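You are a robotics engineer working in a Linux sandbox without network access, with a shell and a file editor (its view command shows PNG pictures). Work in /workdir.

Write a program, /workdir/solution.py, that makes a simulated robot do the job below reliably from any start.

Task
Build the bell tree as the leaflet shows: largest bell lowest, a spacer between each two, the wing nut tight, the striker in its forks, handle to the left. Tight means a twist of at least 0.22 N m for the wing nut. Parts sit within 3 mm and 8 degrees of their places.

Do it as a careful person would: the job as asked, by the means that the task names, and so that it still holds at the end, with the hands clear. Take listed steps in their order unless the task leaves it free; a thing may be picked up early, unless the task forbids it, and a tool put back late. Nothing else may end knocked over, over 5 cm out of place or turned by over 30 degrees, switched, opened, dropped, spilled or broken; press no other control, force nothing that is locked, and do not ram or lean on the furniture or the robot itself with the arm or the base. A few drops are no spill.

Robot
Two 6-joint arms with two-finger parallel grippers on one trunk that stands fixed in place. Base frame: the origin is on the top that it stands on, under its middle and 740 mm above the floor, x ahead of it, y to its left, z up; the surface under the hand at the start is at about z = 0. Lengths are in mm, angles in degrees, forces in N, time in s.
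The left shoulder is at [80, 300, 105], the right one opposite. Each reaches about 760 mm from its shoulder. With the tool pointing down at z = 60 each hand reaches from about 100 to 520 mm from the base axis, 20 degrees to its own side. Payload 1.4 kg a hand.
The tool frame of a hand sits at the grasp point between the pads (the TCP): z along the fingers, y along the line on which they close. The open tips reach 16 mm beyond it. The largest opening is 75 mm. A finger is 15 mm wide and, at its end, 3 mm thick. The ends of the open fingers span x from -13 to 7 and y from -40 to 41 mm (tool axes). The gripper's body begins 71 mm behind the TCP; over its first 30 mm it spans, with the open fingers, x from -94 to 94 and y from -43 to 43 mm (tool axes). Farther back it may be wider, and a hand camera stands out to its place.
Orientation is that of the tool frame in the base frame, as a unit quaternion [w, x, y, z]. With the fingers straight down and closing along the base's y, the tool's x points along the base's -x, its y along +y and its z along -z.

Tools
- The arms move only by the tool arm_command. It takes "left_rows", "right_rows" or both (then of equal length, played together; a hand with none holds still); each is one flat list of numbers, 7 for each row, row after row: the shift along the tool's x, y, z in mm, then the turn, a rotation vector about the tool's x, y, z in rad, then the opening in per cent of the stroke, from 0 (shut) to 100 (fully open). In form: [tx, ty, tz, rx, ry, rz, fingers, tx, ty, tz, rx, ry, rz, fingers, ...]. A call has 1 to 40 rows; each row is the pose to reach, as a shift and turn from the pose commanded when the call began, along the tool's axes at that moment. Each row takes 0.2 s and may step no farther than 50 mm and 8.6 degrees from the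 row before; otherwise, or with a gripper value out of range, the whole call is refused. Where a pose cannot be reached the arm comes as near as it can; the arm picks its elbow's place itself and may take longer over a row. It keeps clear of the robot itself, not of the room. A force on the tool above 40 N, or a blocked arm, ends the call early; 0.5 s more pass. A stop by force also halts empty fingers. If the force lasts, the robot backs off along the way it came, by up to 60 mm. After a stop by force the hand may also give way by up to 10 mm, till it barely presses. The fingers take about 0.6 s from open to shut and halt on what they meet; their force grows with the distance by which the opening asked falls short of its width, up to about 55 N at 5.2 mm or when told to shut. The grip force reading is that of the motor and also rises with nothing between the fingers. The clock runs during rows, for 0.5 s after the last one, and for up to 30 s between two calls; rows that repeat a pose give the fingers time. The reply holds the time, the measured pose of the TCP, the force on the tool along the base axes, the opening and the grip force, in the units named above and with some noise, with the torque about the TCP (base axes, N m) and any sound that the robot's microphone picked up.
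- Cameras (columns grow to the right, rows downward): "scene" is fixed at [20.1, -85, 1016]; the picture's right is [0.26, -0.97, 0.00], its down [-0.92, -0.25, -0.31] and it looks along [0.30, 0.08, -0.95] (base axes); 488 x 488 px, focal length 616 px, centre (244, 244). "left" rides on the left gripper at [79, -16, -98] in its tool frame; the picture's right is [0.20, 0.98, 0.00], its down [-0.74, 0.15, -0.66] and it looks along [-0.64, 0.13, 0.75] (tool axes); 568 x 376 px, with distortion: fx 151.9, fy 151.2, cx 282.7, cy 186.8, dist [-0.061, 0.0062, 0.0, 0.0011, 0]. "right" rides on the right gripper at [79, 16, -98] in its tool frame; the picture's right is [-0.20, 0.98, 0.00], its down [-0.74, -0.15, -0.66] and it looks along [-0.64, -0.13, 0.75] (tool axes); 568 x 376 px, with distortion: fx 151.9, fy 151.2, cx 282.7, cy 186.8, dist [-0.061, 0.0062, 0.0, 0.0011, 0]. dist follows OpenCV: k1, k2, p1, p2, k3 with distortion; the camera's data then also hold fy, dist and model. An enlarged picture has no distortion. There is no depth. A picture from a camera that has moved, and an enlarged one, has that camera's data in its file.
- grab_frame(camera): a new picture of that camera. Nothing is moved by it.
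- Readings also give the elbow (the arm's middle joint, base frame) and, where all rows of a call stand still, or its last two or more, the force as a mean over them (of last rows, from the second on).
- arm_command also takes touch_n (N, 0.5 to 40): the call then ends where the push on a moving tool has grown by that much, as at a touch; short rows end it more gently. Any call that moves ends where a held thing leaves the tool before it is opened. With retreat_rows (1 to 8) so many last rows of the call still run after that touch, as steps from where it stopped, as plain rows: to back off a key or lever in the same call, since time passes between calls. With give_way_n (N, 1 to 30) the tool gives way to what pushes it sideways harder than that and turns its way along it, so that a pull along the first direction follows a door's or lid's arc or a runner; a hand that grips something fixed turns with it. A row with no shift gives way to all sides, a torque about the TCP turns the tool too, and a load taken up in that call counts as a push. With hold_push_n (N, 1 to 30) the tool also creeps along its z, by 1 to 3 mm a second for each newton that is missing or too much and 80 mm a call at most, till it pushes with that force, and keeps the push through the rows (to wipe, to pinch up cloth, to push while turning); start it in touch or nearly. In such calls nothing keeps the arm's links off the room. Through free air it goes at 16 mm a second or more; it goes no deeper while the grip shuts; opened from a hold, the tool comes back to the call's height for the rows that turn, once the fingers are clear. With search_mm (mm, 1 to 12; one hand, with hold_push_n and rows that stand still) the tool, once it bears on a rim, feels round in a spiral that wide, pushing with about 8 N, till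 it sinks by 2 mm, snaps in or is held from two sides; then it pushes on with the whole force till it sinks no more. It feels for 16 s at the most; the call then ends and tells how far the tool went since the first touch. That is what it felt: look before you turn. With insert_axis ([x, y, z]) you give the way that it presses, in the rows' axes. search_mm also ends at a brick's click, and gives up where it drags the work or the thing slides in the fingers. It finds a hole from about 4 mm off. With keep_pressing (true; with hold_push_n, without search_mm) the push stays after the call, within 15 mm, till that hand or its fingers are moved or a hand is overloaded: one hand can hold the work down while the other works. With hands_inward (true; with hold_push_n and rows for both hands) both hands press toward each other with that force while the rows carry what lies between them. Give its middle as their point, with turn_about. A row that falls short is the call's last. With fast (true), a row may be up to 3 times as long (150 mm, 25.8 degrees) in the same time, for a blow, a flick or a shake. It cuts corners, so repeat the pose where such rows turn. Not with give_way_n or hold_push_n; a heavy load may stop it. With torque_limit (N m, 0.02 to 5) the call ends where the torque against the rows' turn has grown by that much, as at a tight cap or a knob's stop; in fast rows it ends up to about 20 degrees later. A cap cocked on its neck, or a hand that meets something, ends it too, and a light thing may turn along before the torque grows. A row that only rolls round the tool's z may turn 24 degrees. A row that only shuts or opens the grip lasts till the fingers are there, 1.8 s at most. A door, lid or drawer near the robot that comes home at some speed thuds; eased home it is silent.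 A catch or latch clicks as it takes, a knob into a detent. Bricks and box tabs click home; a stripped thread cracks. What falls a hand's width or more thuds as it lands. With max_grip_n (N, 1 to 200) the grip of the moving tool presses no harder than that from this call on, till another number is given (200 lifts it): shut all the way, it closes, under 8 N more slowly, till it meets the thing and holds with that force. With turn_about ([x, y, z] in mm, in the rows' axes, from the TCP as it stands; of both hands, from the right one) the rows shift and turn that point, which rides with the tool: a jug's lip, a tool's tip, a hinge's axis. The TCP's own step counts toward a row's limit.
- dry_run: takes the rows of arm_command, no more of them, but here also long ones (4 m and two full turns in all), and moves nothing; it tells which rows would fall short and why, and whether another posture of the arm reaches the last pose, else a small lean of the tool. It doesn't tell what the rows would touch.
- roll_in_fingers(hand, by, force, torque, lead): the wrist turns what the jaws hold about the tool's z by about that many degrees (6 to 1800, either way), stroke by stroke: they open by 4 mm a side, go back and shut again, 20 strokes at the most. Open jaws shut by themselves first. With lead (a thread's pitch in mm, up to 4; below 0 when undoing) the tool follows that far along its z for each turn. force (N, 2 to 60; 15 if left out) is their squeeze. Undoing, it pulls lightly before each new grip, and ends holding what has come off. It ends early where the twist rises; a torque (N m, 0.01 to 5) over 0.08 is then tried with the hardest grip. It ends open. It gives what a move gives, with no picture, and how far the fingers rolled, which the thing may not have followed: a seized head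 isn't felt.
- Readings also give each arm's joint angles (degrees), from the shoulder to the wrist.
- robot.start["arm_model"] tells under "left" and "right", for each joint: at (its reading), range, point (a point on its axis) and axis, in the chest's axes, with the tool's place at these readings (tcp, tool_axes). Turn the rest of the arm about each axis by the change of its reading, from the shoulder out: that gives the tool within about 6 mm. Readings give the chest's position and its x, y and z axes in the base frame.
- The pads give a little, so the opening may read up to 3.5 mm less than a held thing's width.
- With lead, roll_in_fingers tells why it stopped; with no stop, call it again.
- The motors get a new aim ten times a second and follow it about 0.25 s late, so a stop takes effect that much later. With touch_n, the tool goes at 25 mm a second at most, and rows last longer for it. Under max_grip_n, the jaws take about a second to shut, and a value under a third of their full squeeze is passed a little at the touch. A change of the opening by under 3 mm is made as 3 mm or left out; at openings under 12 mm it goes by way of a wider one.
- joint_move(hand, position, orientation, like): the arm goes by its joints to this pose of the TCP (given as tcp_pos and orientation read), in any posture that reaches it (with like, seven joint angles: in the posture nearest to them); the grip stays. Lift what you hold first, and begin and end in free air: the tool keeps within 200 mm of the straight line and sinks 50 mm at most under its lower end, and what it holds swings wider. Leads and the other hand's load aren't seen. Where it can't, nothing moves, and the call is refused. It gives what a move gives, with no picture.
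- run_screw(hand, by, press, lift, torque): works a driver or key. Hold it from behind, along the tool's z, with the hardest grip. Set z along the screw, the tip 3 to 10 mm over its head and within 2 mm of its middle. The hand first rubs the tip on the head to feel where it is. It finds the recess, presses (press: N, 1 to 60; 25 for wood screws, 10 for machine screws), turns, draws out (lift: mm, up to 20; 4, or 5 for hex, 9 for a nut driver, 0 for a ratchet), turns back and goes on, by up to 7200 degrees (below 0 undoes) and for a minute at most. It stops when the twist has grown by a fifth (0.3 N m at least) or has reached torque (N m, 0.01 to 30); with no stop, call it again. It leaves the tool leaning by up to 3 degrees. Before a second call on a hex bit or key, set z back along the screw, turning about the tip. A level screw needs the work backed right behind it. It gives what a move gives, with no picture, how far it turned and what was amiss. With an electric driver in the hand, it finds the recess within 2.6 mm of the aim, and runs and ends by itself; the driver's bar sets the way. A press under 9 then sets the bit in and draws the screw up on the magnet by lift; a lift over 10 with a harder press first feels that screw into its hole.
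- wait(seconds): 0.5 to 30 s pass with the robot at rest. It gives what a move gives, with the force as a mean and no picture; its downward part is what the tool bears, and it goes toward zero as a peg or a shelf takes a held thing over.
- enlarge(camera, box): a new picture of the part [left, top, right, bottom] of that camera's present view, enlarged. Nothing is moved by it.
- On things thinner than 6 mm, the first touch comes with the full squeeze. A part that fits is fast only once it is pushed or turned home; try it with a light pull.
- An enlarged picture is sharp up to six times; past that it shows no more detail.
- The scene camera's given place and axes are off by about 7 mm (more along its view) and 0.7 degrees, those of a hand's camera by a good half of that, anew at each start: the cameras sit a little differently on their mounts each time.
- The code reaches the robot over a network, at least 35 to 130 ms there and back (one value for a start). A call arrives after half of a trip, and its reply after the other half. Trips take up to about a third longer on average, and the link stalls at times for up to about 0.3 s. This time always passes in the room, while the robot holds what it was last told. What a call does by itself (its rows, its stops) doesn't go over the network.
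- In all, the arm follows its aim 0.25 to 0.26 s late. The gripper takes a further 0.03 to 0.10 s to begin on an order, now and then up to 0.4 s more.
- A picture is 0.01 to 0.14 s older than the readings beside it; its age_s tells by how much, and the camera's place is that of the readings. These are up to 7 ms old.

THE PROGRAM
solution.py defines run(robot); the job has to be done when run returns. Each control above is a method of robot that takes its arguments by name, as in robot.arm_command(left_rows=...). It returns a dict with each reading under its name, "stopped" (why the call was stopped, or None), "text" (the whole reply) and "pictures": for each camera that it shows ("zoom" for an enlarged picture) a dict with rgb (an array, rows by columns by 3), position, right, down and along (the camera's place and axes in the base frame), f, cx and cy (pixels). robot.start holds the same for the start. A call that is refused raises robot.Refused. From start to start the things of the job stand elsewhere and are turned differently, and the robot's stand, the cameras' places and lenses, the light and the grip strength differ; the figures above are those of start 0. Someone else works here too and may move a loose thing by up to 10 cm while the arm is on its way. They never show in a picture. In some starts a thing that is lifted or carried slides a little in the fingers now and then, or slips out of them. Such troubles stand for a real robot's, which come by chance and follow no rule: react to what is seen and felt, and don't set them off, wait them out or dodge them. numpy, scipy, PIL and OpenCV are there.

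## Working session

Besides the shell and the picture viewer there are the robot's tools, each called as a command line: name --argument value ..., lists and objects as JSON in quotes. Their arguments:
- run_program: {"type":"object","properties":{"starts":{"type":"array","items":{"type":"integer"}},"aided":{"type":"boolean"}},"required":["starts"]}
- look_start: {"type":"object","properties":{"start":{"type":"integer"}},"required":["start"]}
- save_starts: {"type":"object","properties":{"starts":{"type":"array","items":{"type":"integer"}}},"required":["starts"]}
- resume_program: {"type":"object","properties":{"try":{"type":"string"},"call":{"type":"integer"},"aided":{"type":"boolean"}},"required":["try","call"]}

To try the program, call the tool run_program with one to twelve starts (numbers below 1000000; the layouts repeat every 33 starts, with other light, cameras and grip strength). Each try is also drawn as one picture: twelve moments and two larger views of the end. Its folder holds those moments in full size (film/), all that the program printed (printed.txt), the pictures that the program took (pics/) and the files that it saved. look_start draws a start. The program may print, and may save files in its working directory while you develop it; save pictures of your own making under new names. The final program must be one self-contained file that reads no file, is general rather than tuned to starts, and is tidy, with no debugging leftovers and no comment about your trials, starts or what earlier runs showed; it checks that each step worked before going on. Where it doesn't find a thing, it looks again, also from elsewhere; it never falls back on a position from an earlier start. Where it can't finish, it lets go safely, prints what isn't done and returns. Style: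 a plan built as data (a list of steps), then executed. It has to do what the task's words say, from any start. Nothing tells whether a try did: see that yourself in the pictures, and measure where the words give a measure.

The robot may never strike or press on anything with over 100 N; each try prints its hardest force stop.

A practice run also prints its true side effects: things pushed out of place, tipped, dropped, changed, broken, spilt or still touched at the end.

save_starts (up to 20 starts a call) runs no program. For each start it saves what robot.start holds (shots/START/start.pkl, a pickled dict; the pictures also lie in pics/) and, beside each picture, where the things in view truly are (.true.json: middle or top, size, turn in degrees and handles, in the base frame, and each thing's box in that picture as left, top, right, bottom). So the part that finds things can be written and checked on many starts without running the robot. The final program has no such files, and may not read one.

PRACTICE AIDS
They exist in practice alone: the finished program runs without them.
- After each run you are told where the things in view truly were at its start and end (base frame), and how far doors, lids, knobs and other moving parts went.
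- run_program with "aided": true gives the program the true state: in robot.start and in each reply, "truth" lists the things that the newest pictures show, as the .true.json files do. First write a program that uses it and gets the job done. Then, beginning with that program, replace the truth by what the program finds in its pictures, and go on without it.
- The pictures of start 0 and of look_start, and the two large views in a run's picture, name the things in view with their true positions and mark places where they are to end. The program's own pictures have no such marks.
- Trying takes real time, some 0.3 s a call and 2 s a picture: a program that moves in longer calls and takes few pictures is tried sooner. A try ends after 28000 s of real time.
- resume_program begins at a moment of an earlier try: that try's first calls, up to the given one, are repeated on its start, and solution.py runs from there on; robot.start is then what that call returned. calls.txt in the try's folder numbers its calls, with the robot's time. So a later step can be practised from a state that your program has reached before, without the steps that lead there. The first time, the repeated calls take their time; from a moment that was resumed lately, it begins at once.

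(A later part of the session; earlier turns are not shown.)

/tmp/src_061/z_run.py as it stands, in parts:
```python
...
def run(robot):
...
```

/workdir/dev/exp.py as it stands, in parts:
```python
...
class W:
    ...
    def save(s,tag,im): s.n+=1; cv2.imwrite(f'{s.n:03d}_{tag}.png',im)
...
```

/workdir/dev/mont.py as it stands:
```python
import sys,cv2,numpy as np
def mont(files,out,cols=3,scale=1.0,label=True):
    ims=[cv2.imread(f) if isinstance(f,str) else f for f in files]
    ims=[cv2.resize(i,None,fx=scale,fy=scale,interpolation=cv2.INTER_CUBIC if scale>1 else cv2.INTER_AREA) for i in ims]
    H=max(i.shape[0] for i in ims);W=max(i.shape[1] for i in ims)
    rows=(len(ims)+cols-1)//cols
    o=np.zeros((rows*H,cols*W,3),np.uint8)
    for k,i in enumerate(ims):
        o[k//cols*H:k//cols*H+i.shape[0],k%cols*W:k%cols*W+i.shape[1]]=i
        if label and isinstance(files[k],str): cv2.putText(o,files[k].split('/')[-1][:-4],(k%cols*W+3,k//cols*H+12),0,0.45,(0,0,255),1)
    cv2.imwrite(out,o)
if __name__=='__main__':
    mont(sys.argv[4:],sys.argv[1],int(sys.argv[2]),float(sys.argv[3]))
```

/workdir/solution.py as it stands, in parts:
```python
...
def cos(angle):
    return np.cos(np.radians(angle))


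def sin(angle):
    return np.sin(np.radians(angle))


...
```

resume_program --try "061_start330" --call 686

```text
start 330: the program ran to its end; ended at 1078 s after 161 calls; force stops 0; side effects: none; picture: runs/062_start330/film.png
truly, at the start (base frame, mm): bell tree stand middle [368.0, 7.0, 89.0], turned -159.0 degrees; cup bell middle [400.0, -170.0, 18.0], turned -91.0 degrees; spacer middle [152.0, 54.0, 5.0], turned -121.0 degrees; cup bell middle [427.0, 324.0, 17.0], turned -125.0 degrees; spacer middle [251.0, 159.0, 5.0], turned -77.0 degrees; cup bell middle [307.0, -288.0, 16.0], turned -7.0 degrees; spacer middle [323.0, 151.0, 5.0], turned 88.0 degrees; cup bell middle [426.0, 174.0, 15.0], turned 132.0 degrees; spacer middle [288.0, 333.0, 5.0], turned -54.0 degrees; cup bell middle [459.0, -291.0, 14.0], turned -70.0 degrees; spacer middle [110.0, 234.0, 5.0], turned -125.0 degrees; cup bell middle [299.0, -172.0, 13.0], turned -81.0 degrees; striker middle [160.0, -180.0, 7.0], turned -106.0 degrees; wing nut middle [186.0, 219.0, 9.0], turned 178.0 degrees; leaflet middle [598.0, 23.0, 133.0], turned -89.0 degrees
truly, at the end (base frame, mm): bell tree stand middle [368.0, 7.0, 89.0], turned -159.0 degrees; cup bell middle [373.0, -6.0, 44.0], turned -105.0 degrees; cup bell middle [373.0, -6.0, 65.0], turned 161.0 degrees; cup bell middle [373.0, -5.0, 87.0], turned 17.0 degrees; cup bell middle [374.0, -6.0, 109.0], turned 52.0 degrees; cup bell middle [373.0, -5.0, 131.0], turned -44.0 degrees; cup bell middle [373.0, -6.0, 153.0], turned -57.0 degrees; striker middle [160.0, -180.0, 7.0], turned -106.0 degrees; wing nut middle [373.0, -6.0, 183.0], turned 174.0 degrees; leaflet middle [598.0, 23.0, 133.0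], turned -89.0 degrees
The bell tree is built.
```

```bash
cd /workdir; grep -v "adjust\|fit_stand" runs/062_start330/log.txt | cut -c1-210 | tail -90
```

```text
15 867s  find_fingertips -> True 0.88/66 
24 884s calibrate -> [[right [ 34.4  -3.7  99.1  62.   75.3 -30.9] <[-45.6 -21.4 207. ] y50 t153>] [right [ 46.8  -6.5 106.   47.1  96.4   9.2] <[  2.3  16.9 185.3] y18 t147>] [right [ 60.2   8.4  85.7  72.4 11
24 884s > calibrate left
27 893s  find_fingertips -> False 0.51/42 
29 896s  find_fingertips -> False 0.54/45 
31 898s  find_fingertips -> False 0.51/43 
33 902s  find_fingertips -> True 0.89/79 
42 918s calibrate -> [[left [ 52.5  -2.  106.1  46.3  96.8  11.9] <[-22.   17.1 155.9] y-66 t153>] [left [39.7  3.2 91.5 71.6 87.  -2. ] <[-103.8  -17.2  182.7] y-67 t170>] [left [ 49.4 -15.6 125.2  26.9  81.6 
42 918s STEP start the wing nut on the thread
44 926s > scan right
46 926s  inspect -> striker<[ 162.2 -180.2    8.3] y-106 t0> 0.85/173 
47 926s  inspect -> None 0.43/74 
48 926s  inspect -> None 0.27/22 
48 926s scan -> view  
50 934s > scan left
52 934s  inspect -> None 0.55/61 
53 934s  inspect -> None 0.45/65 
53 934s scan -> view  
55 942s > scan right
57 942s  inspect -> nut<[256.5  -9.5   9.1] y43 t122> 0.95/168 
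57 942s scan -> view  
57 942s SURVEY 3 missing [] stand <[372.    5.8   0. ] y-159 t0>
57 942s > take nut<[256.5  -9.5   9.1] y43 t122> right lean 30 turned 90 bank 0 short 0 at [0.  0.  5.5]
60 948s   inspect -> nut<[259.1 -10.2  13. ] y44 t124> 0.84/172 
60 948s  confirm right nut<[259.1 -10.2  13. ] y44 t124> -> True  
61 950s  move z30 off [-0.5 -1.1  1. ] 0.2 deg op 35.60 F [0.5 0.4 2.4]
62 950s  refit nut moved [ 0.7 -0.3 -1.7] turn [0.3 0.3 1.7] 0.72/158
63 952s  move z11 off [-0.1 -0.2  0.7] 0.2 deg op 35.60 F [-0.3  0.5  1.6]
64 952s  refit nut moved [-0.  -0.2  0.9] turn [-1.  -0.5 -2.2] 0.79/176
66 954s  move z6 off [ 0.7 -0.1 -0.2] 0.2 deg op 35.60 F [-0.3 -0.3  1.3]
68 959s  move z51 off [ 2.7 -0.7 -0.7] 0.2 deg op 10.80 F [ 1.1  0.  -2.1]
69 959s   refit nut moved [ 1.1 -0.2  2.2] turn [ 4.3 -8.9  4.9] 0.26/40
69 959s  sight_held -> False 0.74/166 0.79/176 0.26/40 
69 959s > put_down right
73 965s  move z19 off [-0.2 -0.4 -0.8] 0.5 deg op 10.80 F [-1.2 -1.1 -0.7]
79 971s  move z8 off [-0.1  0.7  0.1] 0.4 deg op 10.80 seat [159.8 -73.   14.3] F [-1.1 -0.7 -2.7]
82 976s  move z52 off [1.2 0.1 0.9] 0.4 deg op 35.60 F [-0.5  0.5 -1.3]
83 976s   inspect -> nut<[201.3   3.9   7.5] y61 t89> 0.95/172 
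83 976s  confirm right nut<[201.3   3.9   7.5] y61 t89> -> False  
83 976s > take nut<[201.3   3.9   7.5] y61 t89> right lean 34 turned 180 bank 0 short 0 at [ 0.   0.  16.5]
85 981s   inspect -> nut<[197.7   2.    8.2] y63 t90> 0.92/308 
85 981s  confirm right nut<[197.7   2.    8.2] y63 t90> -> True  
86 983s  move z26 off [ 0.6 -1.2 -0.9] 0.6 deg op 60.80 F [-0.2  0.8  1.4]
87 983s  refit nut moved [-0.6  0.7  0.1] turn [ 0.7 -0.4 -0.5] 0.91/327
88 985s  move z9 off [0.4 0.5 0. ] 0.3 deg op 60.80 F [-0.1 -0.2  0.8]
89 985s  refit nut moved [-0.4  0.4  0.2] turn [ 0.2  0.2 -0.2] 0.93/339
95 992s  move z4 off [-0.2 -0.6  0.6] 0.2 deg op 60.80 F [ 0.2 -2.9  2.3]
97 996s  move z49 off [-0.9  1.3 -6.4] 1.1 deg op 40.40 F [-1.4  0.  -2.5]
98 996s   refit nut moved [-0.1 -0.8 -0.3] turn [ 0.2  0.1 -0.8] 0.94/323
98 996s  sight_held -> True 0.90/325 0.93/336 0.93/322 
98 996s > put_down right
101 1007s  move z27 off [-1.2 -1.1  0.9] 0.5 deg op 40.40 F [-0.7  0.4  1.5]
102 1009s  move z9 off [-1.2 -0.6  6.2] 0.9 deg op 40.40 seat [ 67.3 128.9   2. ] F [-0.9 -0.2  3.5]
105 1013s  move z60 off [-0.6  2.6 -1.1] 1.0 deg op 61.60 F [-1.4  0.8 -1.9]
106 1013s   inspect -> nut<[ 359.7 -150.9    0.8] y-170 t1> 0.92/202 
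106 1013s  confirm right nut<[ 359.7 -150.9    0.8] y-170 t1> -> True  
106 1013s > take nut<[ 359.7 -150.9    0.8] y-170 t1> right lean 45 turned 180 bank 0 short 0 at [0.  0.  5.5]
109 1020s   inspect -> nut<[ 362.2 -151.4   -1.7] y-170 t0> 0.83/245 
109 1020s  confirm right nut<[ 362.2 -151.4   -1.7] y-170 t0> -> True  
110 1022s  move z26 off [-0.1  0.3  0.6] 0.5 deg op 37.20 F [-0.9  0.6  0.9]
111 1022s  refit nut moved [ 0.9 -1.7  0.1] turn [-0.3  0.3 -0.4] 0.92/246
113 1025s  move z10 off [ 1.2 -0.3 -0.6] 0.4 deg op 37.20 F [ 0.9  2.1 -0.1]
114 1025s  refit nut moved [ 0.  -0.   0.3] turn [-0.1 -0.3  0.1] 0.90/232
117 1029s  move z4 off [-0.  -0.7 -0.7] 0.3 deg op 37.20 F [-0.7 -0.7 -1.2]
119 1032s  move z49 off [ 0.7 -1.3 -1.4] 0.4 deg op 15.60 F [-0.2 -0.3 -1.8]
120 1032s   refit nut moved [ 0.4  0.5 -0.2] turn [4.4 0.9 7. ] 0.68/98
120 1032s  sight_held -> True 0.92/246 0.90/232 0.68/98 
120 1032s > enter right 92.78
125 1040s   refit nut moved [ 0.1 -1.   0.2] turn [-5.4  0.8 -6.1] 0.78/157
125 1040s  sight_held -> True 0.78/157 
127 1040s  sight_near -> <[371.3   7.8   0.4] y-159 t0> 0.91/376 0.89/535 
127 1040s   seat [ -0.9  -2.1 199.9]
133 1048s  move z188 off [-0.2  0.4 -0.4] 0.3 deg op 15.60 F [-0.2  0.1 -2.3]
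135 1048s  sight_near -> <[371.6   8.1   0.8] y-159 t0> 0.90/515 0.90/515 
135 1048s   seat [ -0.2   5.8 181.2]
136 1050s  move z174 off [ 1.  -0.7  9.4] 1.7 deg op 15.60 seat [  4.1  -1.9 178.2] F [1.8 0.2 4. ]
136 1050s  FEEL nut right h93 lean 45 [0 5] -> [  1.1   4.1 177.4] calls 9
142 1056s  move z188 off [-0.1 -0.1 -0.7] 0.1 deg op 15.60 F [-0.1 -1.  -2. ]
144 1056s  sight_near -> <[373.3   6.8   0.8] y-159 t0> 0.89/502 0.89/502 
144 1056s   seat [  1.5   1.3 181.3]
151 1064s  move z188 off [-0.3 -0.4  0.7] 0.1 deg op 15.60 F [2.2 1.  0.6]
153 1064s  sight_near -> <[373.1   6.3   0.4] y-159 t0> 0.91/511 0.91/511 
153 1064s   seat [ -0.3  -0.6 183. ]
154 1067s  move z174 off [-0.4  0.6  4.9] 0.2 deg op 15.60 seat [  1.2   0.4 173.3] F [3.9 1.8 4.6]
154 1067s  FEEL nut right h93 lean 45 [0 0] -> [ -0.4   0.6 172.9] calls 18
154 1067s enter -> <[373.1   6.3   0.4] y-159 t0>  cpu 4
158 1076s move z210 off [-0.4  1.4 -0.5] 0.4 deg op 61.60 F [ 0.4 -0.5 -2.4]
160 1076s  sight_near -> <[371.3   5.8   1.9] y-159 t0> 0.92/368 0.86/437 
161 1076s sight_fitted -> <[376.9  -7.  174.2] y-6 t1> 0.96/76 
161 1076s END cpu 39
```

```bash
cd /workdir; dev/build.sh final; awk 'length>130' solution.py | head; grep -c -i "pickle\|open(\|truth\|development" solution.py; diff /tmp/src_061/j_ways.py src/j_ways.py | grep '^>' ; cp -r src /tmp/src_063; cp solution.py /tmp/solution_063.py
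```

```text
2544 lines
0
>     Such a grasp, like any at a nut that lies on its side, is only good enough to move the part to a better place.
>     def __init__(self, arm, point, depth, width, turned, lean, bank, short, good=True):
>         self.good = good and not bank and not short
>     """An arm's grasps at a part. A nut on its side is taken by the tips of its wings or by the faces of its hub."""
>     lying_nut = part.kind == 'nut' and not part.upright
>         holds, leans = [(16.5 * Z, above - 1, 42) if lying_nut else (5 * Z, 5, 19)], (-40, -32, -15, 15, 34, 42)
>     ways = list(itertools.product(holds, turns, leans, {bank, -bank}))
>     if lying_nut and (bank, short) == PLAIN:
>         ways += itertools.product([(HUB_HEIGHT / 2 * Z, 5.5, 17)], (90, -90), (-24, -12, 0, 15, 30), [0])
>     return [Grasp(arm, *hold, *angles, short, not lying_nut) for hold, *angles in ways]
> def setting_leans(part, held):
>     """Groups of leans at which the hand can set a held part down, each with whether the part will then be upright.
> 
>     A part that lay on its side is laid down so again if no lean rights it, as none does when it is held by its faces.
>     """
>     def nearest(tilt, slack=180):
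>         misses = sorted((abs(tilt_at(lean, held) - tilt), lean) for lean in leans)
>         return [lean for miss, lean in misses if miss < slack][::2]
> 
>     leans = range(-42, 56, 2)
>     if part.upright:
>         return [(nearest(0)[:1], True)]
>     if abs(held.R[1, 2]) > 0.7:
>         return [([max(leans, key=lambda lean: (aim(0, lean) @ held.R)[2] @ part.pose.R[2])], False)]
>     return [(nearest(0, 27), True), (nearest(86, 8), False)]
> 
> 
>         """The tool's poses at which a held part can be set down, with the part as it will then rest."""
>         for leans, upright in setting_leans(part, held):
>                         yield tool, part.resting(spot, swing(R[:, 2], Z) @ R if upright else R)
```

run_program --starts '[300,301,305,307,310,313,318,321,323,327,363]'

```text
start 300: the program ran to its end; ended at 1423 s after 1029 calls; force stops 0; side effects: none; picture: runs/063_start300/film.png
truly, at the start (base frame, mm): bell tree stand middle [377.0, -280.0, 89.0], turned -5.0 degrees; cup bell middle [621.0, -293.0, 18.0], turned -37.0 degrees; spacer middle [225.0, -332.0, 5.0], turned -72.0 degrees; cup bell middle [164.0, -4.0, 17.0], turned -31.0 degrees; spacer middle [179.0, -195.0, 5.0], turned -69.0 degrees; cup bell middle [552.0, -472.0, 16.0], turned -50.0 degrees; spacer middle [168.0, -124.0, 5.0], turned -9.0 degrees; cup bell middle [256.0, -78.0, 15.0], turned -28.0 degrees; spacer middle [130.0, -147.0, 5.0], turned -79.0 degrees; cup bell middle [698.0, -395.0, 14.0], turned -23.0 degrees; spacer middle [107.0, -193.0, 5.0], turned -42.0 degrees; cup bell middle [498.0, -394.0, 13.0], turned -46.0 degrees; striker middle [351.0, -541.0, 7.0], turned -82.0 degrees; wing nut middle [237.0, -189.0, 11.0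], turned -17.0 degrees; leaflet middle [505.0, 30.0, 133.0], turned -54.0 degrees
truly, at the end (base frame, mm): bell tree stand middle [377.0, -280.0, 89.0], turned -5.0 degrees; cup bell middle [378.0, -267.0, 43.0], turned -51.0 degrees; cup bell middle [378.0, -267.0, 65.0], turned -64.0 degrees; cup bell middle [378.0, -267.0, 87.0], turned -50.0 degrees; cup bell middle [379.0, -267.0, 109.0], turned -31.0 degrees; cup bell middle [378.0, -266.0, 131.0], turned -69.0 degrees; cup bell middle [378.0, -266.0, 153.0], turned -87.0 degrees; striker middle [365.0, -333.0, 32.0], turned -5.0 degrees; wing nut middle [378.0, -267.0, 176.0], turned -11.0 degrees; leaflet middle [505.0, 30.0, 133.0], turned -54.0 degrees
The bell tree is built.

start 301: the program ran to its end; ended at 1476 s after 1078 calls; force stops 0; side effects: none; picture: runs/063_start301/film.png
truly, at the start (base frame, mm): bell tree stand middle [399.0, -263.0, 89.0], turned 112.0 degrees; cup bell middle [587.0, -199.0, 18.0], turned -25.0 degrees; spacer middle [368.0, -93.0, 5.0], turned -63.0 degrees; cup bell middle [254.0, 90.0, 17.0], turned -27.0 degrees; spacer middle [218.0, -269.0, 5.0], turned -48.0 degrees; cup bell middle [621.0, -402.0, 16.0], turned -40.0 degrees; spacer middle [318.0, -129.0, 5.0], turned -11.0 degrees; cup bell middle [340.0, -1.0, 15.0], turned -49.0 degrees; spacer middle [224.0, -1.0, 5.0], turned -2.0 degrees; cup bell middle [743.0, -298.0, 14.0], turned 30.0 degrees; spacer middle [93.0, -134.0, 5.0], turned -57.0 degrees; cup bell middle [550.0, -343.0, 13.0], turned -33.0 degrees; striker middle [526.0, -441.0, 7.0], turned -40.0 degrees; wing nut middle [213.0, -162.0, 9.0], turned 141.0 degrees; leaflet middle [636.0, 46.0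, 133.0], turned -35.0 degrees
truly, at the end (base frame, mm): bell tree stand middle [399.0, -263.0, 89.0], turned 112.0 degrees; cup bell middle [386.0, -268.0, 43.0], turned -48.0 degrees; cup bell middle [386.0, -267.0, 65.0], turned -19.0 degrees; cup bell middle [386.0, -268.0, 87.0], turned -41.0 degrees; cup bell middle [387.0, -268.0, 109.0], turned -46.0 degrees; cup bell middle [387.0, -268.0, 131.0], turned -24.0 degrees; cup bell middle [386.0, -268.0, 153.0], turned -103.0 degrees; striker middle [451.0, -250.0, 32.0], turned 112.0 degrees; wing nut middle [386.0, -268.0, 176.0], turned 176.0 degrees
The bell tree is built.

start 305: the program ran to its end; ended at 1570 s after 1134 calls; force stops 0; side effects: none; picture: runs/063_start305/film.png
truly, at the start (base frame, mm): bell tree stand middle [340.0, -129.0, 89.0], turned -134.0 degrees; cup bell middle [548.0, -174.0, 18.0], turned 142.0 degrees; spacer middle [247.0, 25.0, 5.0], turned -20.0 degrees; cup bell middle [237.0, 194.0, 17.0], turned -50.0 degrees; spacer middle [195.0, -183.0, 5.0], turned -20.0 degrees; cup bell middle [573.0, -347.0, 16.0], turned 126.0 degrees; spacer middle [99.0, -53.0, 5.0], turned -32.0 degrees; cup bell middle [318.0, 81.0, 15.0], turned 96.0 degrees; spacer middle [152.0, -68.0, 5.0], turned 68.0 degrees; cup bell middle [681.0, -256.0, 14.0], turned -35.0 degrees; cup bell middle [473.0, -253.0, 13.0], turned -65.0 degrees; striker middle [432.0, -364.0, 7.0], turned -60.0 degrees; leaflet middle [589.0, 126.0, 133.0], turned -45.0 degrees
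truly, at the end (base frame, mm): bell tree stand middle [340.0, -129.0, 89.0], turned -134.0 degrees; cup bell middle [350.0, -138.0, 43.0], turned 141.0 degrees; spacer middle [351.0, -138.0, 129.0], turned -96.0 degrees; cup bell middle [350.0, -138.0, 65.0], turned -133.0 degrees; cup bell middle [351.0, -138.0, 87.0], turned 130.0 degrees; cup bell middle [351.0, -138.0, 109.0], turned 40.0 degrees; cup bell middle [351.0, -138.0, 131.0], turned -62.0 degrees; cup bell middle [351.0, -138.0, 153.0], turned -44.0 degrees; striker middle [307.0, -87.0, 32.0], turned -134.0 degrees; wing nut middle [350.0, -138.0, 176.0], turned -162.0 degrees; leaflet middle [589.0, 126.0, 133.0], turned -45.0 degrees
The bell tree is built.

start 307: the program ran to its end; ended at 1613 s after 1103 calls; force stops 0; side effects: none; picture: runs/063_start307/film.png
truly, at the start (base frame, mm): bell tree stand middle [313.0, -189.0, 89.0], turned 148.0 degrees; cup bell middle [553.0, -164.0, 18.0], turned -50.0 degrees; spacer middle [220.0, -82.0, 5.0], turned -174.0 degrees; cup bell middle [202.0, 148.0, 17.0], turned 145.0 degrees; spacer middle [155.0, -212.0, 5.0], turned -38.0 degrees; cup bell middle [574.0, -334.0, 16.0], turned -42.0 degrees; spacer middle [253.0, 0.0, 5.0], turned -49.0 degrees; cup bell middle [301.0, 55.0, 15.0], turned -49.0 degrees; spacer middle [70.0, -131.0, 5.0], turned -69.0 degrees; cup bell middle [650.0, -253.0, 14.0], turned -143.0 degrees; spacer middle [153.0, -33.0, 5.0], turned -71.0 degrees; cup bell middle [483.0, -278.0, 13.0], turned -61.0 degrees; striker middle [418.0, -380.0, 7.0], turned -33.0 degrees; wing nut middle [211.0, 28.0, 11.0], turned -11.0 degrees; leaflet middle [548.0, 136.0, 133.0], turned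 -54.0 degrees
truly, at the end (base frame, mm): bell tree stand middle [313.0, -189.0, 89.0], turned 148.0 degrees; cup bell middle [306.0, -201.0, 43.0], turned -85.0 degrees; cup bell middle [306.0, -201.0, 65.0], turned 67.0 degrees; cup bell middle [306.0, -201.0, 87.0], turned 23.0 degrees; spacer middle [306.0, -201.0, 66.0], turned -149.0 degrees; cup bell middle [306.0, -201.0, 109.0], turned -41.0 degrees; cup bell middle [306.0, -201.0, 131.0], turned -146.0 degrees; cup bell middle [307.0, -201.0, 153.0], turned -160.0 degrees; striker middle [346.0, -148.0, 32.0], turned 148.0 degrees; wing nut middle [306.0, -201.0, 176.0], turned 15.0 degrees; leaflet middle [548.0, 136.0, 133.0], turned -54.0 degrees
Could not yet put the 80 mm bell on the rod: the right hand was stopped.
The bell tree is built.

start 310: the program ran to its end; ended at 1534 s after 1150 calls; force stops 0; side effects: none; picture: runs/063_start310/film.png
truly, at the start (base frame, mm): bell tree stand middle [305.0, 23.0, 89.0], turned -11.0 degrees; cup bell middle [436.0, -148.0, 18.0], turned -78.0 degrees; spacer middle [126.0, 117.0, 5.0], turned 78.0 degrees; cup bell middle [334.0, 386.0, 17.0], turned -92.0 degrees; spacer middle [233.0, 180.0, 5.0], turned -93.0 degrees; cup bell middle [306.0, -289.0, 16.0], turned -91.0 degrees; spacer middle [356.0, 273.0, 5.0], turned -113.0 degrees; cup bell middle [316.0, 191.0, 15.0], turned -72.0 degrees; spacer middle [132.0, 277.0, 5.0], turned -114.0 degrees; cup bell middle [415.0, -271.0, 14.0], turned -88.0 degrees; spacer middle [258.0, 311.0, 5.0], turned -71.0 degrees; cup bell middle [301.0, -131.0, 13.0], turned -84.0 degrees; striker middle [205.0, -186.0, 7.0], turned -73.0 degrees; wing nut middle [416.0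, 168.0, 11.0], turned -121.0 degrees; leaflet middle [613.0, 109.0, 133.0], turned -88.0 degrees
truly, at the end (base frame, mm): bell tree stand middle [305.0, 23.0, 89.0], turned -11.0 degrees; cup bell middle [307.0, 36.0, 43.0], turned -34.0 degrees; cup bell middle [307.0, 36.0, 65.0], turned -149.0 degrees; cup bell middle [308.0, 36.0, 87.0], turned 22.0 degrees; spacer middle [307.0, 36.0, 87.0], turned 168.0 degrees; cup bell middle [307.0, 36.0, 109.0], turned -130.0 degrees; cup bell middle [307.0, 35.0, 131.0], turned -139.0 degrees; spacer middle [307.0, 35.0, 108.0], turned 177.0 degrees; cup bell middle [307.0, 35.0, 153.0], turned -141.0 degrees; striker middle [286.0, -27.0, 32.0], turned -11.0 degrees; wing nut middle [307.0, 36.0, 176.0], turned -54.0 degrees; leaflet middle [613.0, 109.0, 133.0], turned -88.0 degrees
The bell tree is built.

start 313: the program ran to its end; ended at 1554 s after 1175 calls; force stops 0; side effects: none; picture: runs/063_start313/film.png
truly, at the start (base frame, mm): bell tree stand middle [373.0, 12.0, 89.0], turned -62.0 degrees; cup bell middle [440.0, -201.0, 18.0], turned -95.0 degrees; spacer middle [153.0, 14.0, 5.0], turned -58.0 degrees; cup bell middle [472.0, 321.0, 17.0], turned -83.0 degrees; cup bell middle [304.0, -309.0, 16.0], turned -89.0 degrees; spacer middle [183.0, 118.0, 5.0], turned -118.0 degrees; cup bell middle [408.0, 213.0, 15.0], turned -88.0 degrees; cup bell middle [430.0, -305.0, 14.0], turned -90.0 degrees; spacer middle [152.0, 279.0, 5.0], turned -166.0 degrees; cup bell middle [336.0, -160.0, 13.0], turned -111.0 degrees; striker middle [146.0, -112.0, 7.0], turned -73.0 degrees; wing nut middle [308.0, 265.0, 11.0], turned -69.0 degrees; leaflet middle [625.0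, -87.0, 133.0], turned -92.0 degrees
truly, at the end (base frame, mm): bell tree stand middle [373.0, 12.0, 89.0], turned -63.0 degrees; cup bell middle [385.0, 18.0, 43.0], turned -56.0 degrees; cup bell middle [385.0, 18.0, 65.0], turned -125.0 degrees; cup bell middle [386.0, 18.0, 87.0], turned -57.0 degrees; cup bell middle [385.0, 18.0, 109.0], turned -152.0 degrees; cup bell middle [385.0, 18.0, 131.0], turned -61.0 degrees; cup bell middle [386.0, 18.0, 153.0], turned -84.0 degrees; striker middle [324.0, -7.0, 32.0], turned -62.0 degrees; wing nut middle [385.0, 18.0, 176.0], turned -40.0 degrees; leaflet middle [625.0, -87.0, 133.0], turned -92.0 degrees
Could not yet lay the striker in its forks: the right hand was stopped.
The bell tree is built.

start 318: the program ran to its end; ended at 1674 s after 1203 calls; force stops 0; side effects: none; picture: runs/063_start318/film.png
truly, at the start (base frame, mm): bell tree stand middle [417.0, -154.0, 89.0], turned -150.0 degrees; cup bell middle [563.0, -254.0, 18.0], turned -46.0 degrees; spacer middle [296.0, -247.0, 5.0], turned -43.0 degrees; cup bell middle [157.0, 80.0, 17.0], turned -28.0 degrees; spacer middle [250.0, -137.0, 5.0], turned -45.0 degrees; cup bell middle [578.0, -434.0, 16.0], turned -43.0 degrees; spacer middle [90.0, -178.0, 5.0], turned -18.0 degrees; cup bell middle [318.0, 2.0, 15.0], turned -105.0 degrees; spacer middle [205.0, -75.0, 5.0], turned -44.0 degrees; cup bell middle [665.0, -300.0, 14.0], turned -42.0 degrees; spacer middle [122.0, -32.0, 5.0], turned -18.0 degrees; cup bell middle [517.0, -357.0, 13.0], turned -138.0 degrees; striker middle [353.0, -427.0, 7.0], turned -35.0 degrees; wing nut middle [286.0, -76.0, 9.0], turned 138.0 degrees; leaflet middle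 [554.0, 31.0, 133.0], turned -48.0 degrees
truly, at the end (base frame, mm): bell tree stand middle [417.0, -154.0, 89.0], turned -150.0 degrees; cup bell middle [424.0, -166.0, 43.0], turned -56.0 degrees; cup bell middle [424.0, -166.0, 65.0], turned -99.0 degrees; cup bell middle [424.0, -166.0, 87.0], turned -45.0 degrees; cup bell middle [424.0, -165.0, 109.0], turned -93.0 degrees; cup bell middle [424.0, -166.0, 131.0], turned -76.0 degrees; cup bell middle [424.0, -165.0, 153.0], turned -160.0 degrees; striker middle [398.0, -104.0, 32.0], turned -150.0 degrees; wing nut middle [424.0, -166.0, 176.0], turned -8.0 degrees; leaflet middle [554.0, 31.0, 133.0], turned -48.0 degrees
The bell tree is built.

start 321: the program ran to its end; ended at 1549 s after 1114 calls; force stops 0; side effects: none; picture: runs/063_start321/film.png
truly, at the start (base frame, mm): bell tree stand middle [256.0, -52.0, 89.0], turned -107.0 degrees; cup bell middle [397.0, -229.0, 18.0], turned -100.0 degrees; spacer middle [297.0, 84.0, 5.0], turned -126.0 degrees; cup bell middle [385.0, 303.0, 17.0], turned -66.0 degrees; spacer middle [230.0, 118.0, 5.0], turned -106.0 degrees; cup bell middle [309.0, -368.0, 16.0], turned -84.0 degrees; spacer middle [123.0, 78.0, 5.0], turned -119.0 degrees; cup bell middle [369.0, 150.0, 15.0], turned -95.0 degrees; spacer middle [256.0, 223.0, 5.0], turned 94.0 degrees; cup bell middle [431.0, -371.0, 14.0], turned -53.0 degrees; spacer middle [284.0, 289.0, 5.0], turned 33.0 degrees; cup bell middle [298.0, -231.0, 13.0], turned -91.0 degrees; striker middle [149.0, -271.0, 7.0], turned -91.0 degrees; wing nut middle [299.0, 158.0, 11.0], turned -84.0 degrees; leaflet middle [624.0, 54.0, 133.0], turned -96.0 degrees
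truly, at the end (base frame, mm): bell tree stand middle [256.0, -52.0, 89.0], turned -107.0 degrees; cup bell middle [269.0, -56.0, 43.0], turned -71.0 degrees; spacer middle [268.0, -57.0, 150.0], turned 141.0 degrees; cup bell middle [269.0, -56.0, 65.0], turned -137.0 degrees; cup bell middle [268.0, -56.0, 87.0], turned 26.0 degrees; cup bell middle [269.0, -57.0, 109.0], turned -168.0 degrees; spacer middle [269.0, -57.0, 108.0], turned -20.0 degrees; cup bell middle [269.0, -57.0, 131.0], turned 52.0 degrees; spacer middle [268.0, -56.0, 87.0], turned -63.0 degrees; cup bell middle [268.0, -57.0, 153.0], turned -158.0 degrees; striker middle [208.0, -30.0, 32.0], turned -107.0 degrees; wing nut middle [269.0, -56.0, 176.0], turned -54.0 degrees
The bell tree is built.

start 323: the program ran to its end; ended at 1503 s after 1169 calls; force stops 0; side effects: none; picture: runs/063_start323/film.png
truly, at the start (base frame, mm): bell tree stand middle [410.0, -224.0, 89.0], turned 38.0 degrees; cup bell middle [669.0, -231.0, 18.0], turned -44.0 degrees; spacer middle [317.0, -117.0, 5.0], turned -49.0 degrees; cup bell middle [283.0, 69.0, 17.0], turned -21.0 degrees; spacer middle [304.0, -167.0, 5.0], turned 64.0 degrees; cup bell middle [654.0, -431.0, 16.0], turned -46.0 degrees; spacer middle [143.0, -179.0, 5.0], turned -13.0 degrees; cup bell middle [388.0, -42.0, 15.0], turned 71.0 degrees; spacer middle [231.0, -42.0, 5.0], turned -49.0 degrees; cup bell middle [761.0, -294.0, 14.0], turned -28.0 degrees; spacer middle [86.0, -151.0, 5.0], turned -68.0 degrees; cup bell middle [587.0, -304.0, 13.0], turned -62.0 degrees; striker middle [456.0, -477.0, 7.0], turned -66.0 degrees; wing nut middle [241.0, -181.0, 11.0], turned -27.0 degrees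; leaflet middle [643.0, 45.0, 133.0], turned -48.0 degrees
truly, at the end (base frame, mm): bell tree stand middle [410.0, -224.0, 89.0], turned 38.0 degrees; cup bell middle [401.0, -213.0, 43.0], turned -101.0 degrees; cup bell middle [402.0, -213.0, 65.0], turned -18.0 degrees; cup bell middle [402.0, -213.0, 87.0], turned -74.0 degrees; cup bell middle [402.0, -213.0, 109.0], turned 69.0 degrees; cup bell middle [401.0, -213.0, 131.0], turned -67.0 degrees; cup bell middle [401.0, -213.0, 153.0], turned -126.0 degrees; striker middle [437.0, -269.0, 32.0], turned 38.0 degrees; wing nut middle [402.0, -213.0, 176.0], turned 12.0 degrees
The bell tree is built.

start 327: the program ran to its end; ended at 1554 s after 1173 calls; force stops 0; side effects: none; picture: runs/063_start327/film.png
truly, at the start (base frame, mm): bell tree stand middle [212.0, 82.0, 89.0], turned -16.0 degrees; cup bell middle [393.0, 23.0, 18.0], turned -89.0 degrees; spacer middle [281.0, 275.0, 5.0], turned -130.0 degrees; cup bell middle [333.0, 437.0, 17.0], turned -97.0 degrees; spacer middle [216.0, 244.0, 5.0], turned -69.0 degrees; cup bell middle [397.0, -97.0, 16.0], turned -59.0 degrees; spacer middle [158.0, 231.0, 5.0], turned -96.0 degrees; cup bell middle [382.0, 152.0, 15.0], turned -128.0 degrees; spacer middle [283.0, 322.0, 5.0], turned -55.0 degrees; cup bell middle [462.0, -223.0, 14.0], turned -106.0 degrees; spacer middle [113.0, 434.0, 5.0], turned -103.0 degrees; cup bell middle [294.0, -122.0, 13.0], turned -88.0 degrees; striker middle [167.0, -111.0, 7.0], turned -103.0 degrees; wing nut middle [168.0, 317.0, 11.0], turned -128.0 degrees; leaflet middle [608.0, 75.0, 133.0], turned -92.0 degrees
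truly, at the end (base frame, mm): bell tree stand middle [212.0, 82.0, 89.0], turned -16.0 degrees; cup bell middle [216.0, 96.0, 43.0], turned -61.0 degrees; spacer middle [215.0, 95.0, 87.0], turned 122.0 degrees; cup bell middle [215.0, 96.0, 65.0], turned -151.0 degrees; cup bell middle [215.0, 95.0, 87.0], turned -10.0 degrees; cup bell middle [216.0, 95.0, 109.0], turned 127.0 degrees; spacer middle [215.0, 95.0, 66.0], turned 171.0 degrees; cup bell middle [216.0, 96.0, 131.0], turned -61.0 degrees; cup bell middle [216.0, 96.0, 153.0], turned -37.0 degrees; striker middle [190.0, 34.0, 32.0], turned -16.0 degrees; wing nut middle [215.0, 95.0, 176.0], turned 99.0 degrees; leaflet middle [608.0, 75.0, 133.0], turned -92.0 degrees
The bell tree is built.

start 363: the program ran to its end; ended at 1826 s after 1277 calls; force stops 0; side effects: none; picture: runs/063_start363/film.png
truly, at the start (base frame, mm): bell tree stand middle [368.0, 7.0, 89.0], turned -159.0 degrees; cup bell middle [400.0, -170.0, 18.0], turned -91.0 degrees; spacer middle [152.0, 54.0, 5.0], turned -121.0 degrees; cup bell middle [427.0, 324.0, 17.0], turned -125.0 degrees; spacer middle [251.0, 159.0, 5.0], turned -77.0 degrees; cup bell middle [307.0, -288.0, 16.0], turned -7.0 degrees; spacer middle [323.0, 151.0, 5.0], turned 88.0 degrees; cup bell middle [426.0, 174.0, 15.0], turned 132.0 degrees; spacer middle [288.0, 333.0, 5.0], turned -54.0 degrees; cup bell middle [459.0, -291.0, 14.0], turned -70.0 degrees; spacer middle [110.0, 234.0, 5.0], turned -125.0 degrees; cup bell middle [299.0, -172.0, 13.0], turned -81.0 degrees; striker middle [160.0, -180.0, 7.0], turned -106.0 degrees; wing nut middle [186.0, 219.0, 9.0], turned 178.0 degrees; leaflet middle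 [598.0, 23.0, 133.0], turned -89.0 degrees
truly, at the end (base frame, mm): bell tree stand middle [368.0, 7.0, 89.0], turned -159.0 degrees; cup bell middle [373.0, -5.0, 43.0], turned -69.0 degrees; cup bell middle [373.0, -6.0, 65.0], turned 172.0 degrees; cup bell middle [373.0, -6.0, 87.0], turned 89.0 degrees; spacer middle [373.0, -6.0, 87.0], turned 3.0 degrees; cup bell middle [372.0, -6.0, 109.0], turned 55.0 degrees; spacer middle [373.0, -6.0, 129.0], turned 145.0 degrees; cup bell middle [373.0, -6.0, 131.0], turned -137.0 degrees; cup bell middle [373.0, -6.0, 153.0], turned -174.0 degrees; striker middle [356.0, 59.0, 32.0], turned -159.0 degrees; wing nut middle [373.0, -6.0, 176.0], turned 49.0 degrees
Could not yet put a spacer on the 88 mm bell: the left hand was stopped.
Could not yet put a spacer on the 64 mm bell: the left hand does not get to the spacer.
Could not yet start the wing nut on the thread: the left arm was stopped on its way.
Could not yet start the wing nut on the thread: the fingers missed the nut.
The bell tree is built.
```

```bash
cd /workdir; cmp solution.py /tmp/solution_063.py && cmp solution.py runs/063_start363/solution.py && echo same
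python3 - <<'E'
import numpy as np
for k,st,yaw,s,n in [(300,(377,-280),-5,(365,-333),(378,-267)),(301,(399,-263),112,(451,-250),(386,-268)),(305,(340,-129),-134,(307,-87),(350,-138)),(307,(313,-189),148,(346,-148),(306,-201)),(310,(305,23),-11,(286,-27),(307,36)),(313,(373,12),-62.5,(324,-7),(385,18)),(318,(417,-154),-150,(398,-104),(424,-166)),(321,(256,-52),-107,(208,-30),(269,-56)),(323,(410,-224),38,(437,-269),(402,-213)),(327,(212,82),-16,(190,34),(215,95)),(363,(368,7),-159,(356,59),(373,-6))]:
    a=np.radians(-yaw); R=np.array([[np.cos(a),-np.sin(a)],[np.sin(a),np.cos(a)]])
    print(k,'striker off',(R@(np.array(s)-st)-[-7.5,-52.5]).round(1),'nut off',(R@(np.array(n)-st)-[0,13.5]).round(1))
from PIL import Image, ImageDraw
ks=[300,301,305,307,310,313,318,321,323,327,363]
W=Image.new('RGB',(4*400,3*400))
for i,k in enumerate(ks):
    im=Image.open(f'runs/063_start{k}/film.png').crop((1060,400,1220,600)).resize((320,400),Image.LANCZOS); ImageDraw.Draw(im).text((4,4),str(k),fill='red'); W.paste(im,(i%4*400,i//4*400))
W.save('/tmp/ends.png')
E
ls runs/063_start363/film | head -20
for k in 307 313 363; do echo == $k; grep -n -B2 "wait" runs/063_start$k/calls.txt | grep wait | tr '\n' ' '; echo; done
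```

```text
same
300 striker off [ 0.2 -1.3] nut off [-0.1 -0.5]
301 striker off [ 0.1 -0.6] nut off [0.2 0.4]
305 striker off [ 0.2 -0.4] nut off [-0.5 -0.1]
307 striker off [1.2 0.2] nut off [-0.4  0.4]
310 striker off [-1.6 -0.2] nut off [-0.5 -0.4]
313 striker off [1.7 0.3] nut off [ 0.2 -0.1]
318 striker off [-1.  -0.3] nut off [-0.1  0.4]
321 striker off [0.5 0.2] nut off [0.  0.1]
323 striker off [1.1 0.4] nut off [0.5 0.1]
327 striker off [-0.4  0.3] nut off [-0.7 -0.2]
363 striker off [ 0.1 -0.3] nut off [-0.   0.4]
00_0s.png
01_56s.png
02_106s.png
03_190s.png
04_303s.png
05_425s.png
06_648s.png
07_845s.png
08_1044s.png
09_1288s.png
10_1514s.png
11_1826s.png
== 307
285:285 368.8 s wait 288:288 372.3 s wait 
== 313
1110:1110 1463.8 s wait 1113:1113 1467.2 s wait 
== 363
231:231 309.5 s wait 236:236 315.5 s wait 636:636 786.6 s wait 640:640 791.3 s wait 800:800 986.4 s wait 805:805 992.5 s wait 828:828 1033.6 s wait 832:832 1038.9 s wait 
```

View /tmp/ends.png

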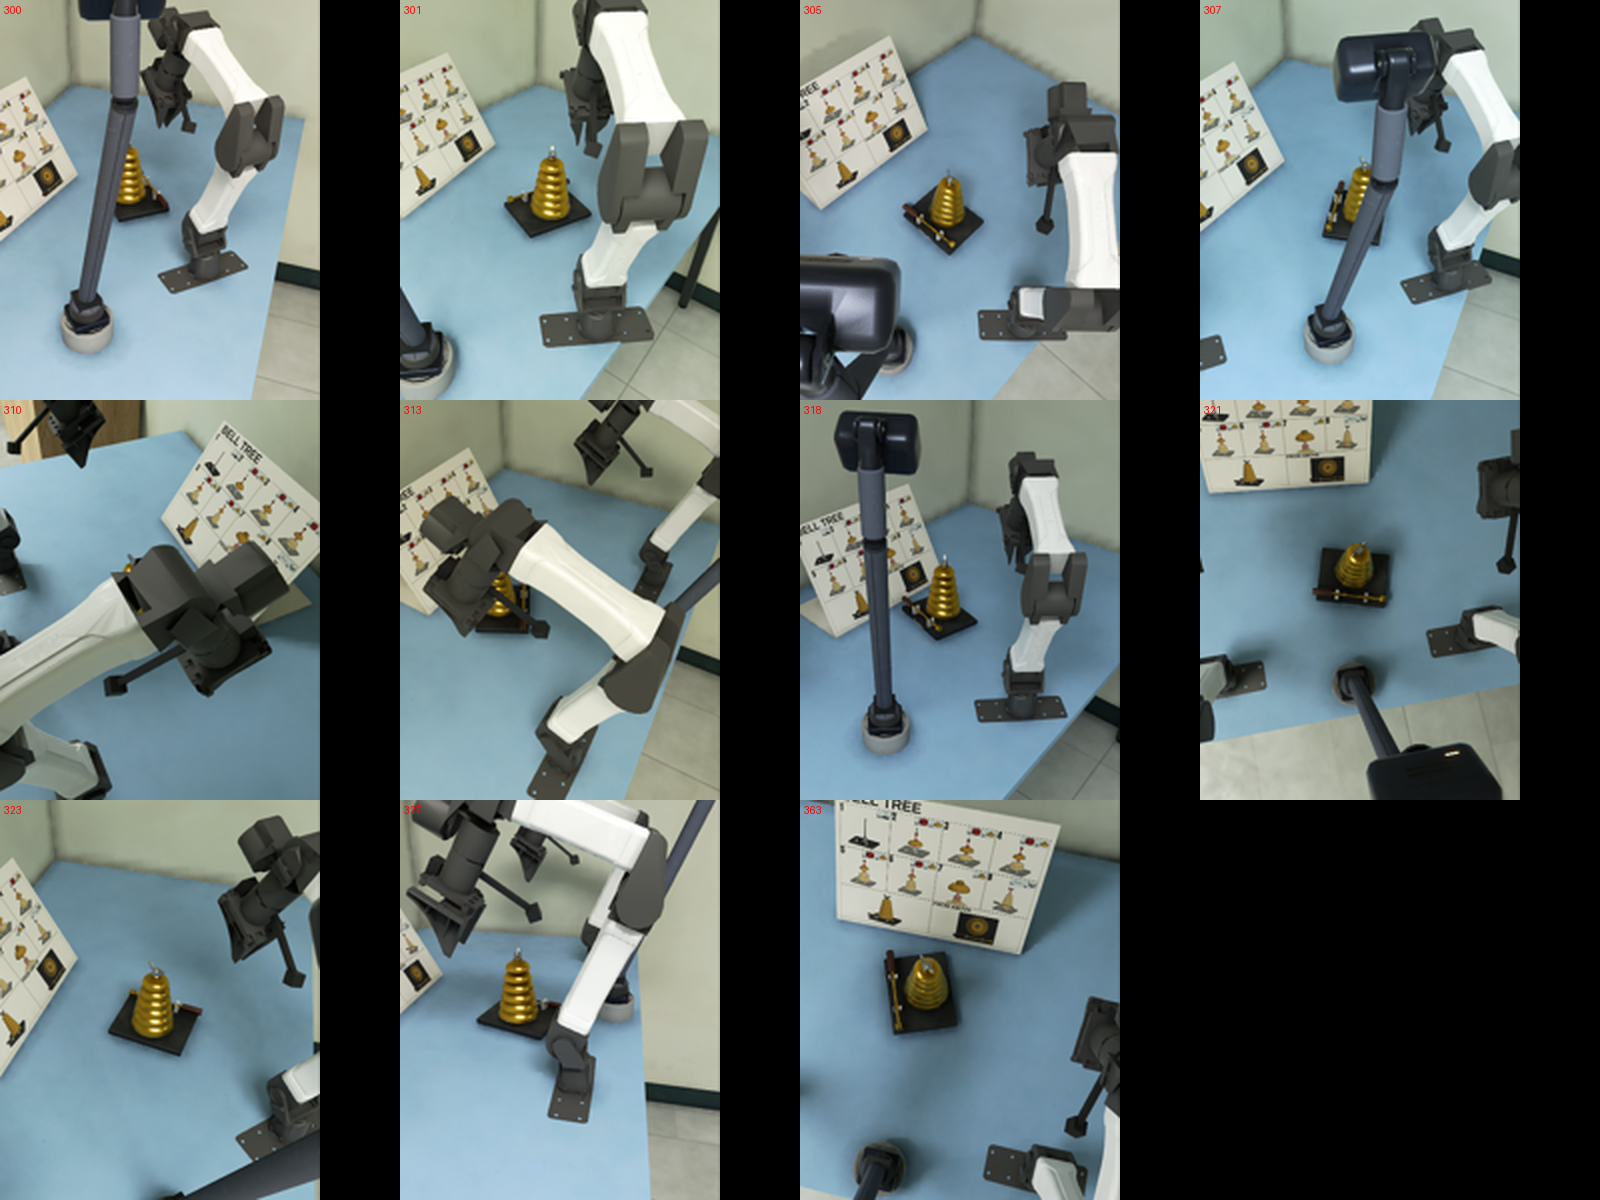

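```bash
cd /workdir; python3 - <<'E'
import glob,os,subprocess
out=[]
for k,calls in ((307,[285]),(313,[1110]),(363,[231,800])):
    d=f'runs/063_start{k}'
    en=[int(l.split()[0]) for l in open(d+'/calls.txt') if l.split()[-1]=='enlarge']
    pics=sorted(glob.glob(d+'/pics/*_zoom.png'),key=lambda f:int(os.path.basename(f).split('_')[0]))
    print(k,len(en),len(pics))
    for c in calls:
        i=sum(e<c for e in en); print(c,en[i-2:i+6]); out+=pics[i-2:i+6]
subprocess.run(['python3','dev/mont.py','/tmp/m.png','8','0.38',*out])
E
```

```text
307 358 358
285 [278, 280, 294, 295, 303, 309, 311, 321]
313 349 349
1110 [1098, 1100, 1119, 1120, 1125, 1127, 1129, 1140]
363 358 358
231 [224, 226, 240, 241, 245, 247, 250, 254]
800 [787, 798, 809, 811, 812, 814, 816, 818]
```

View /tmp/m.png

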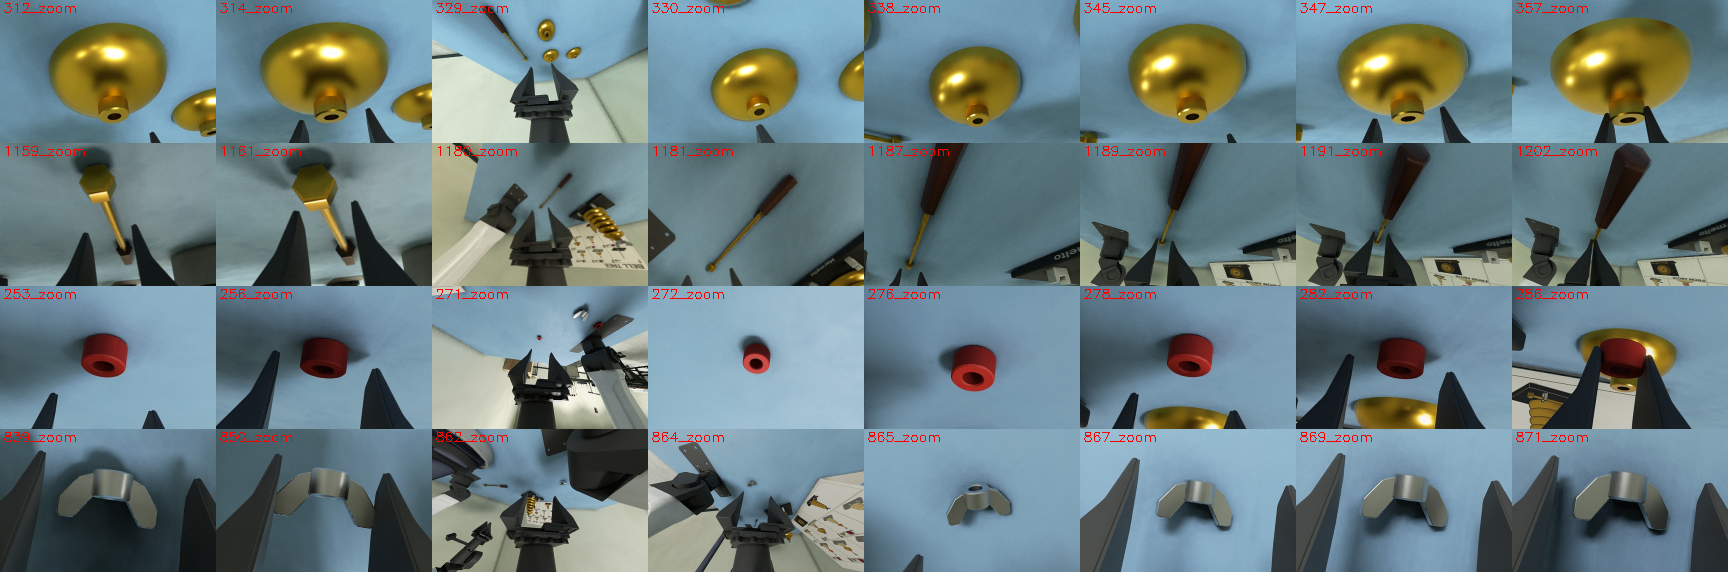

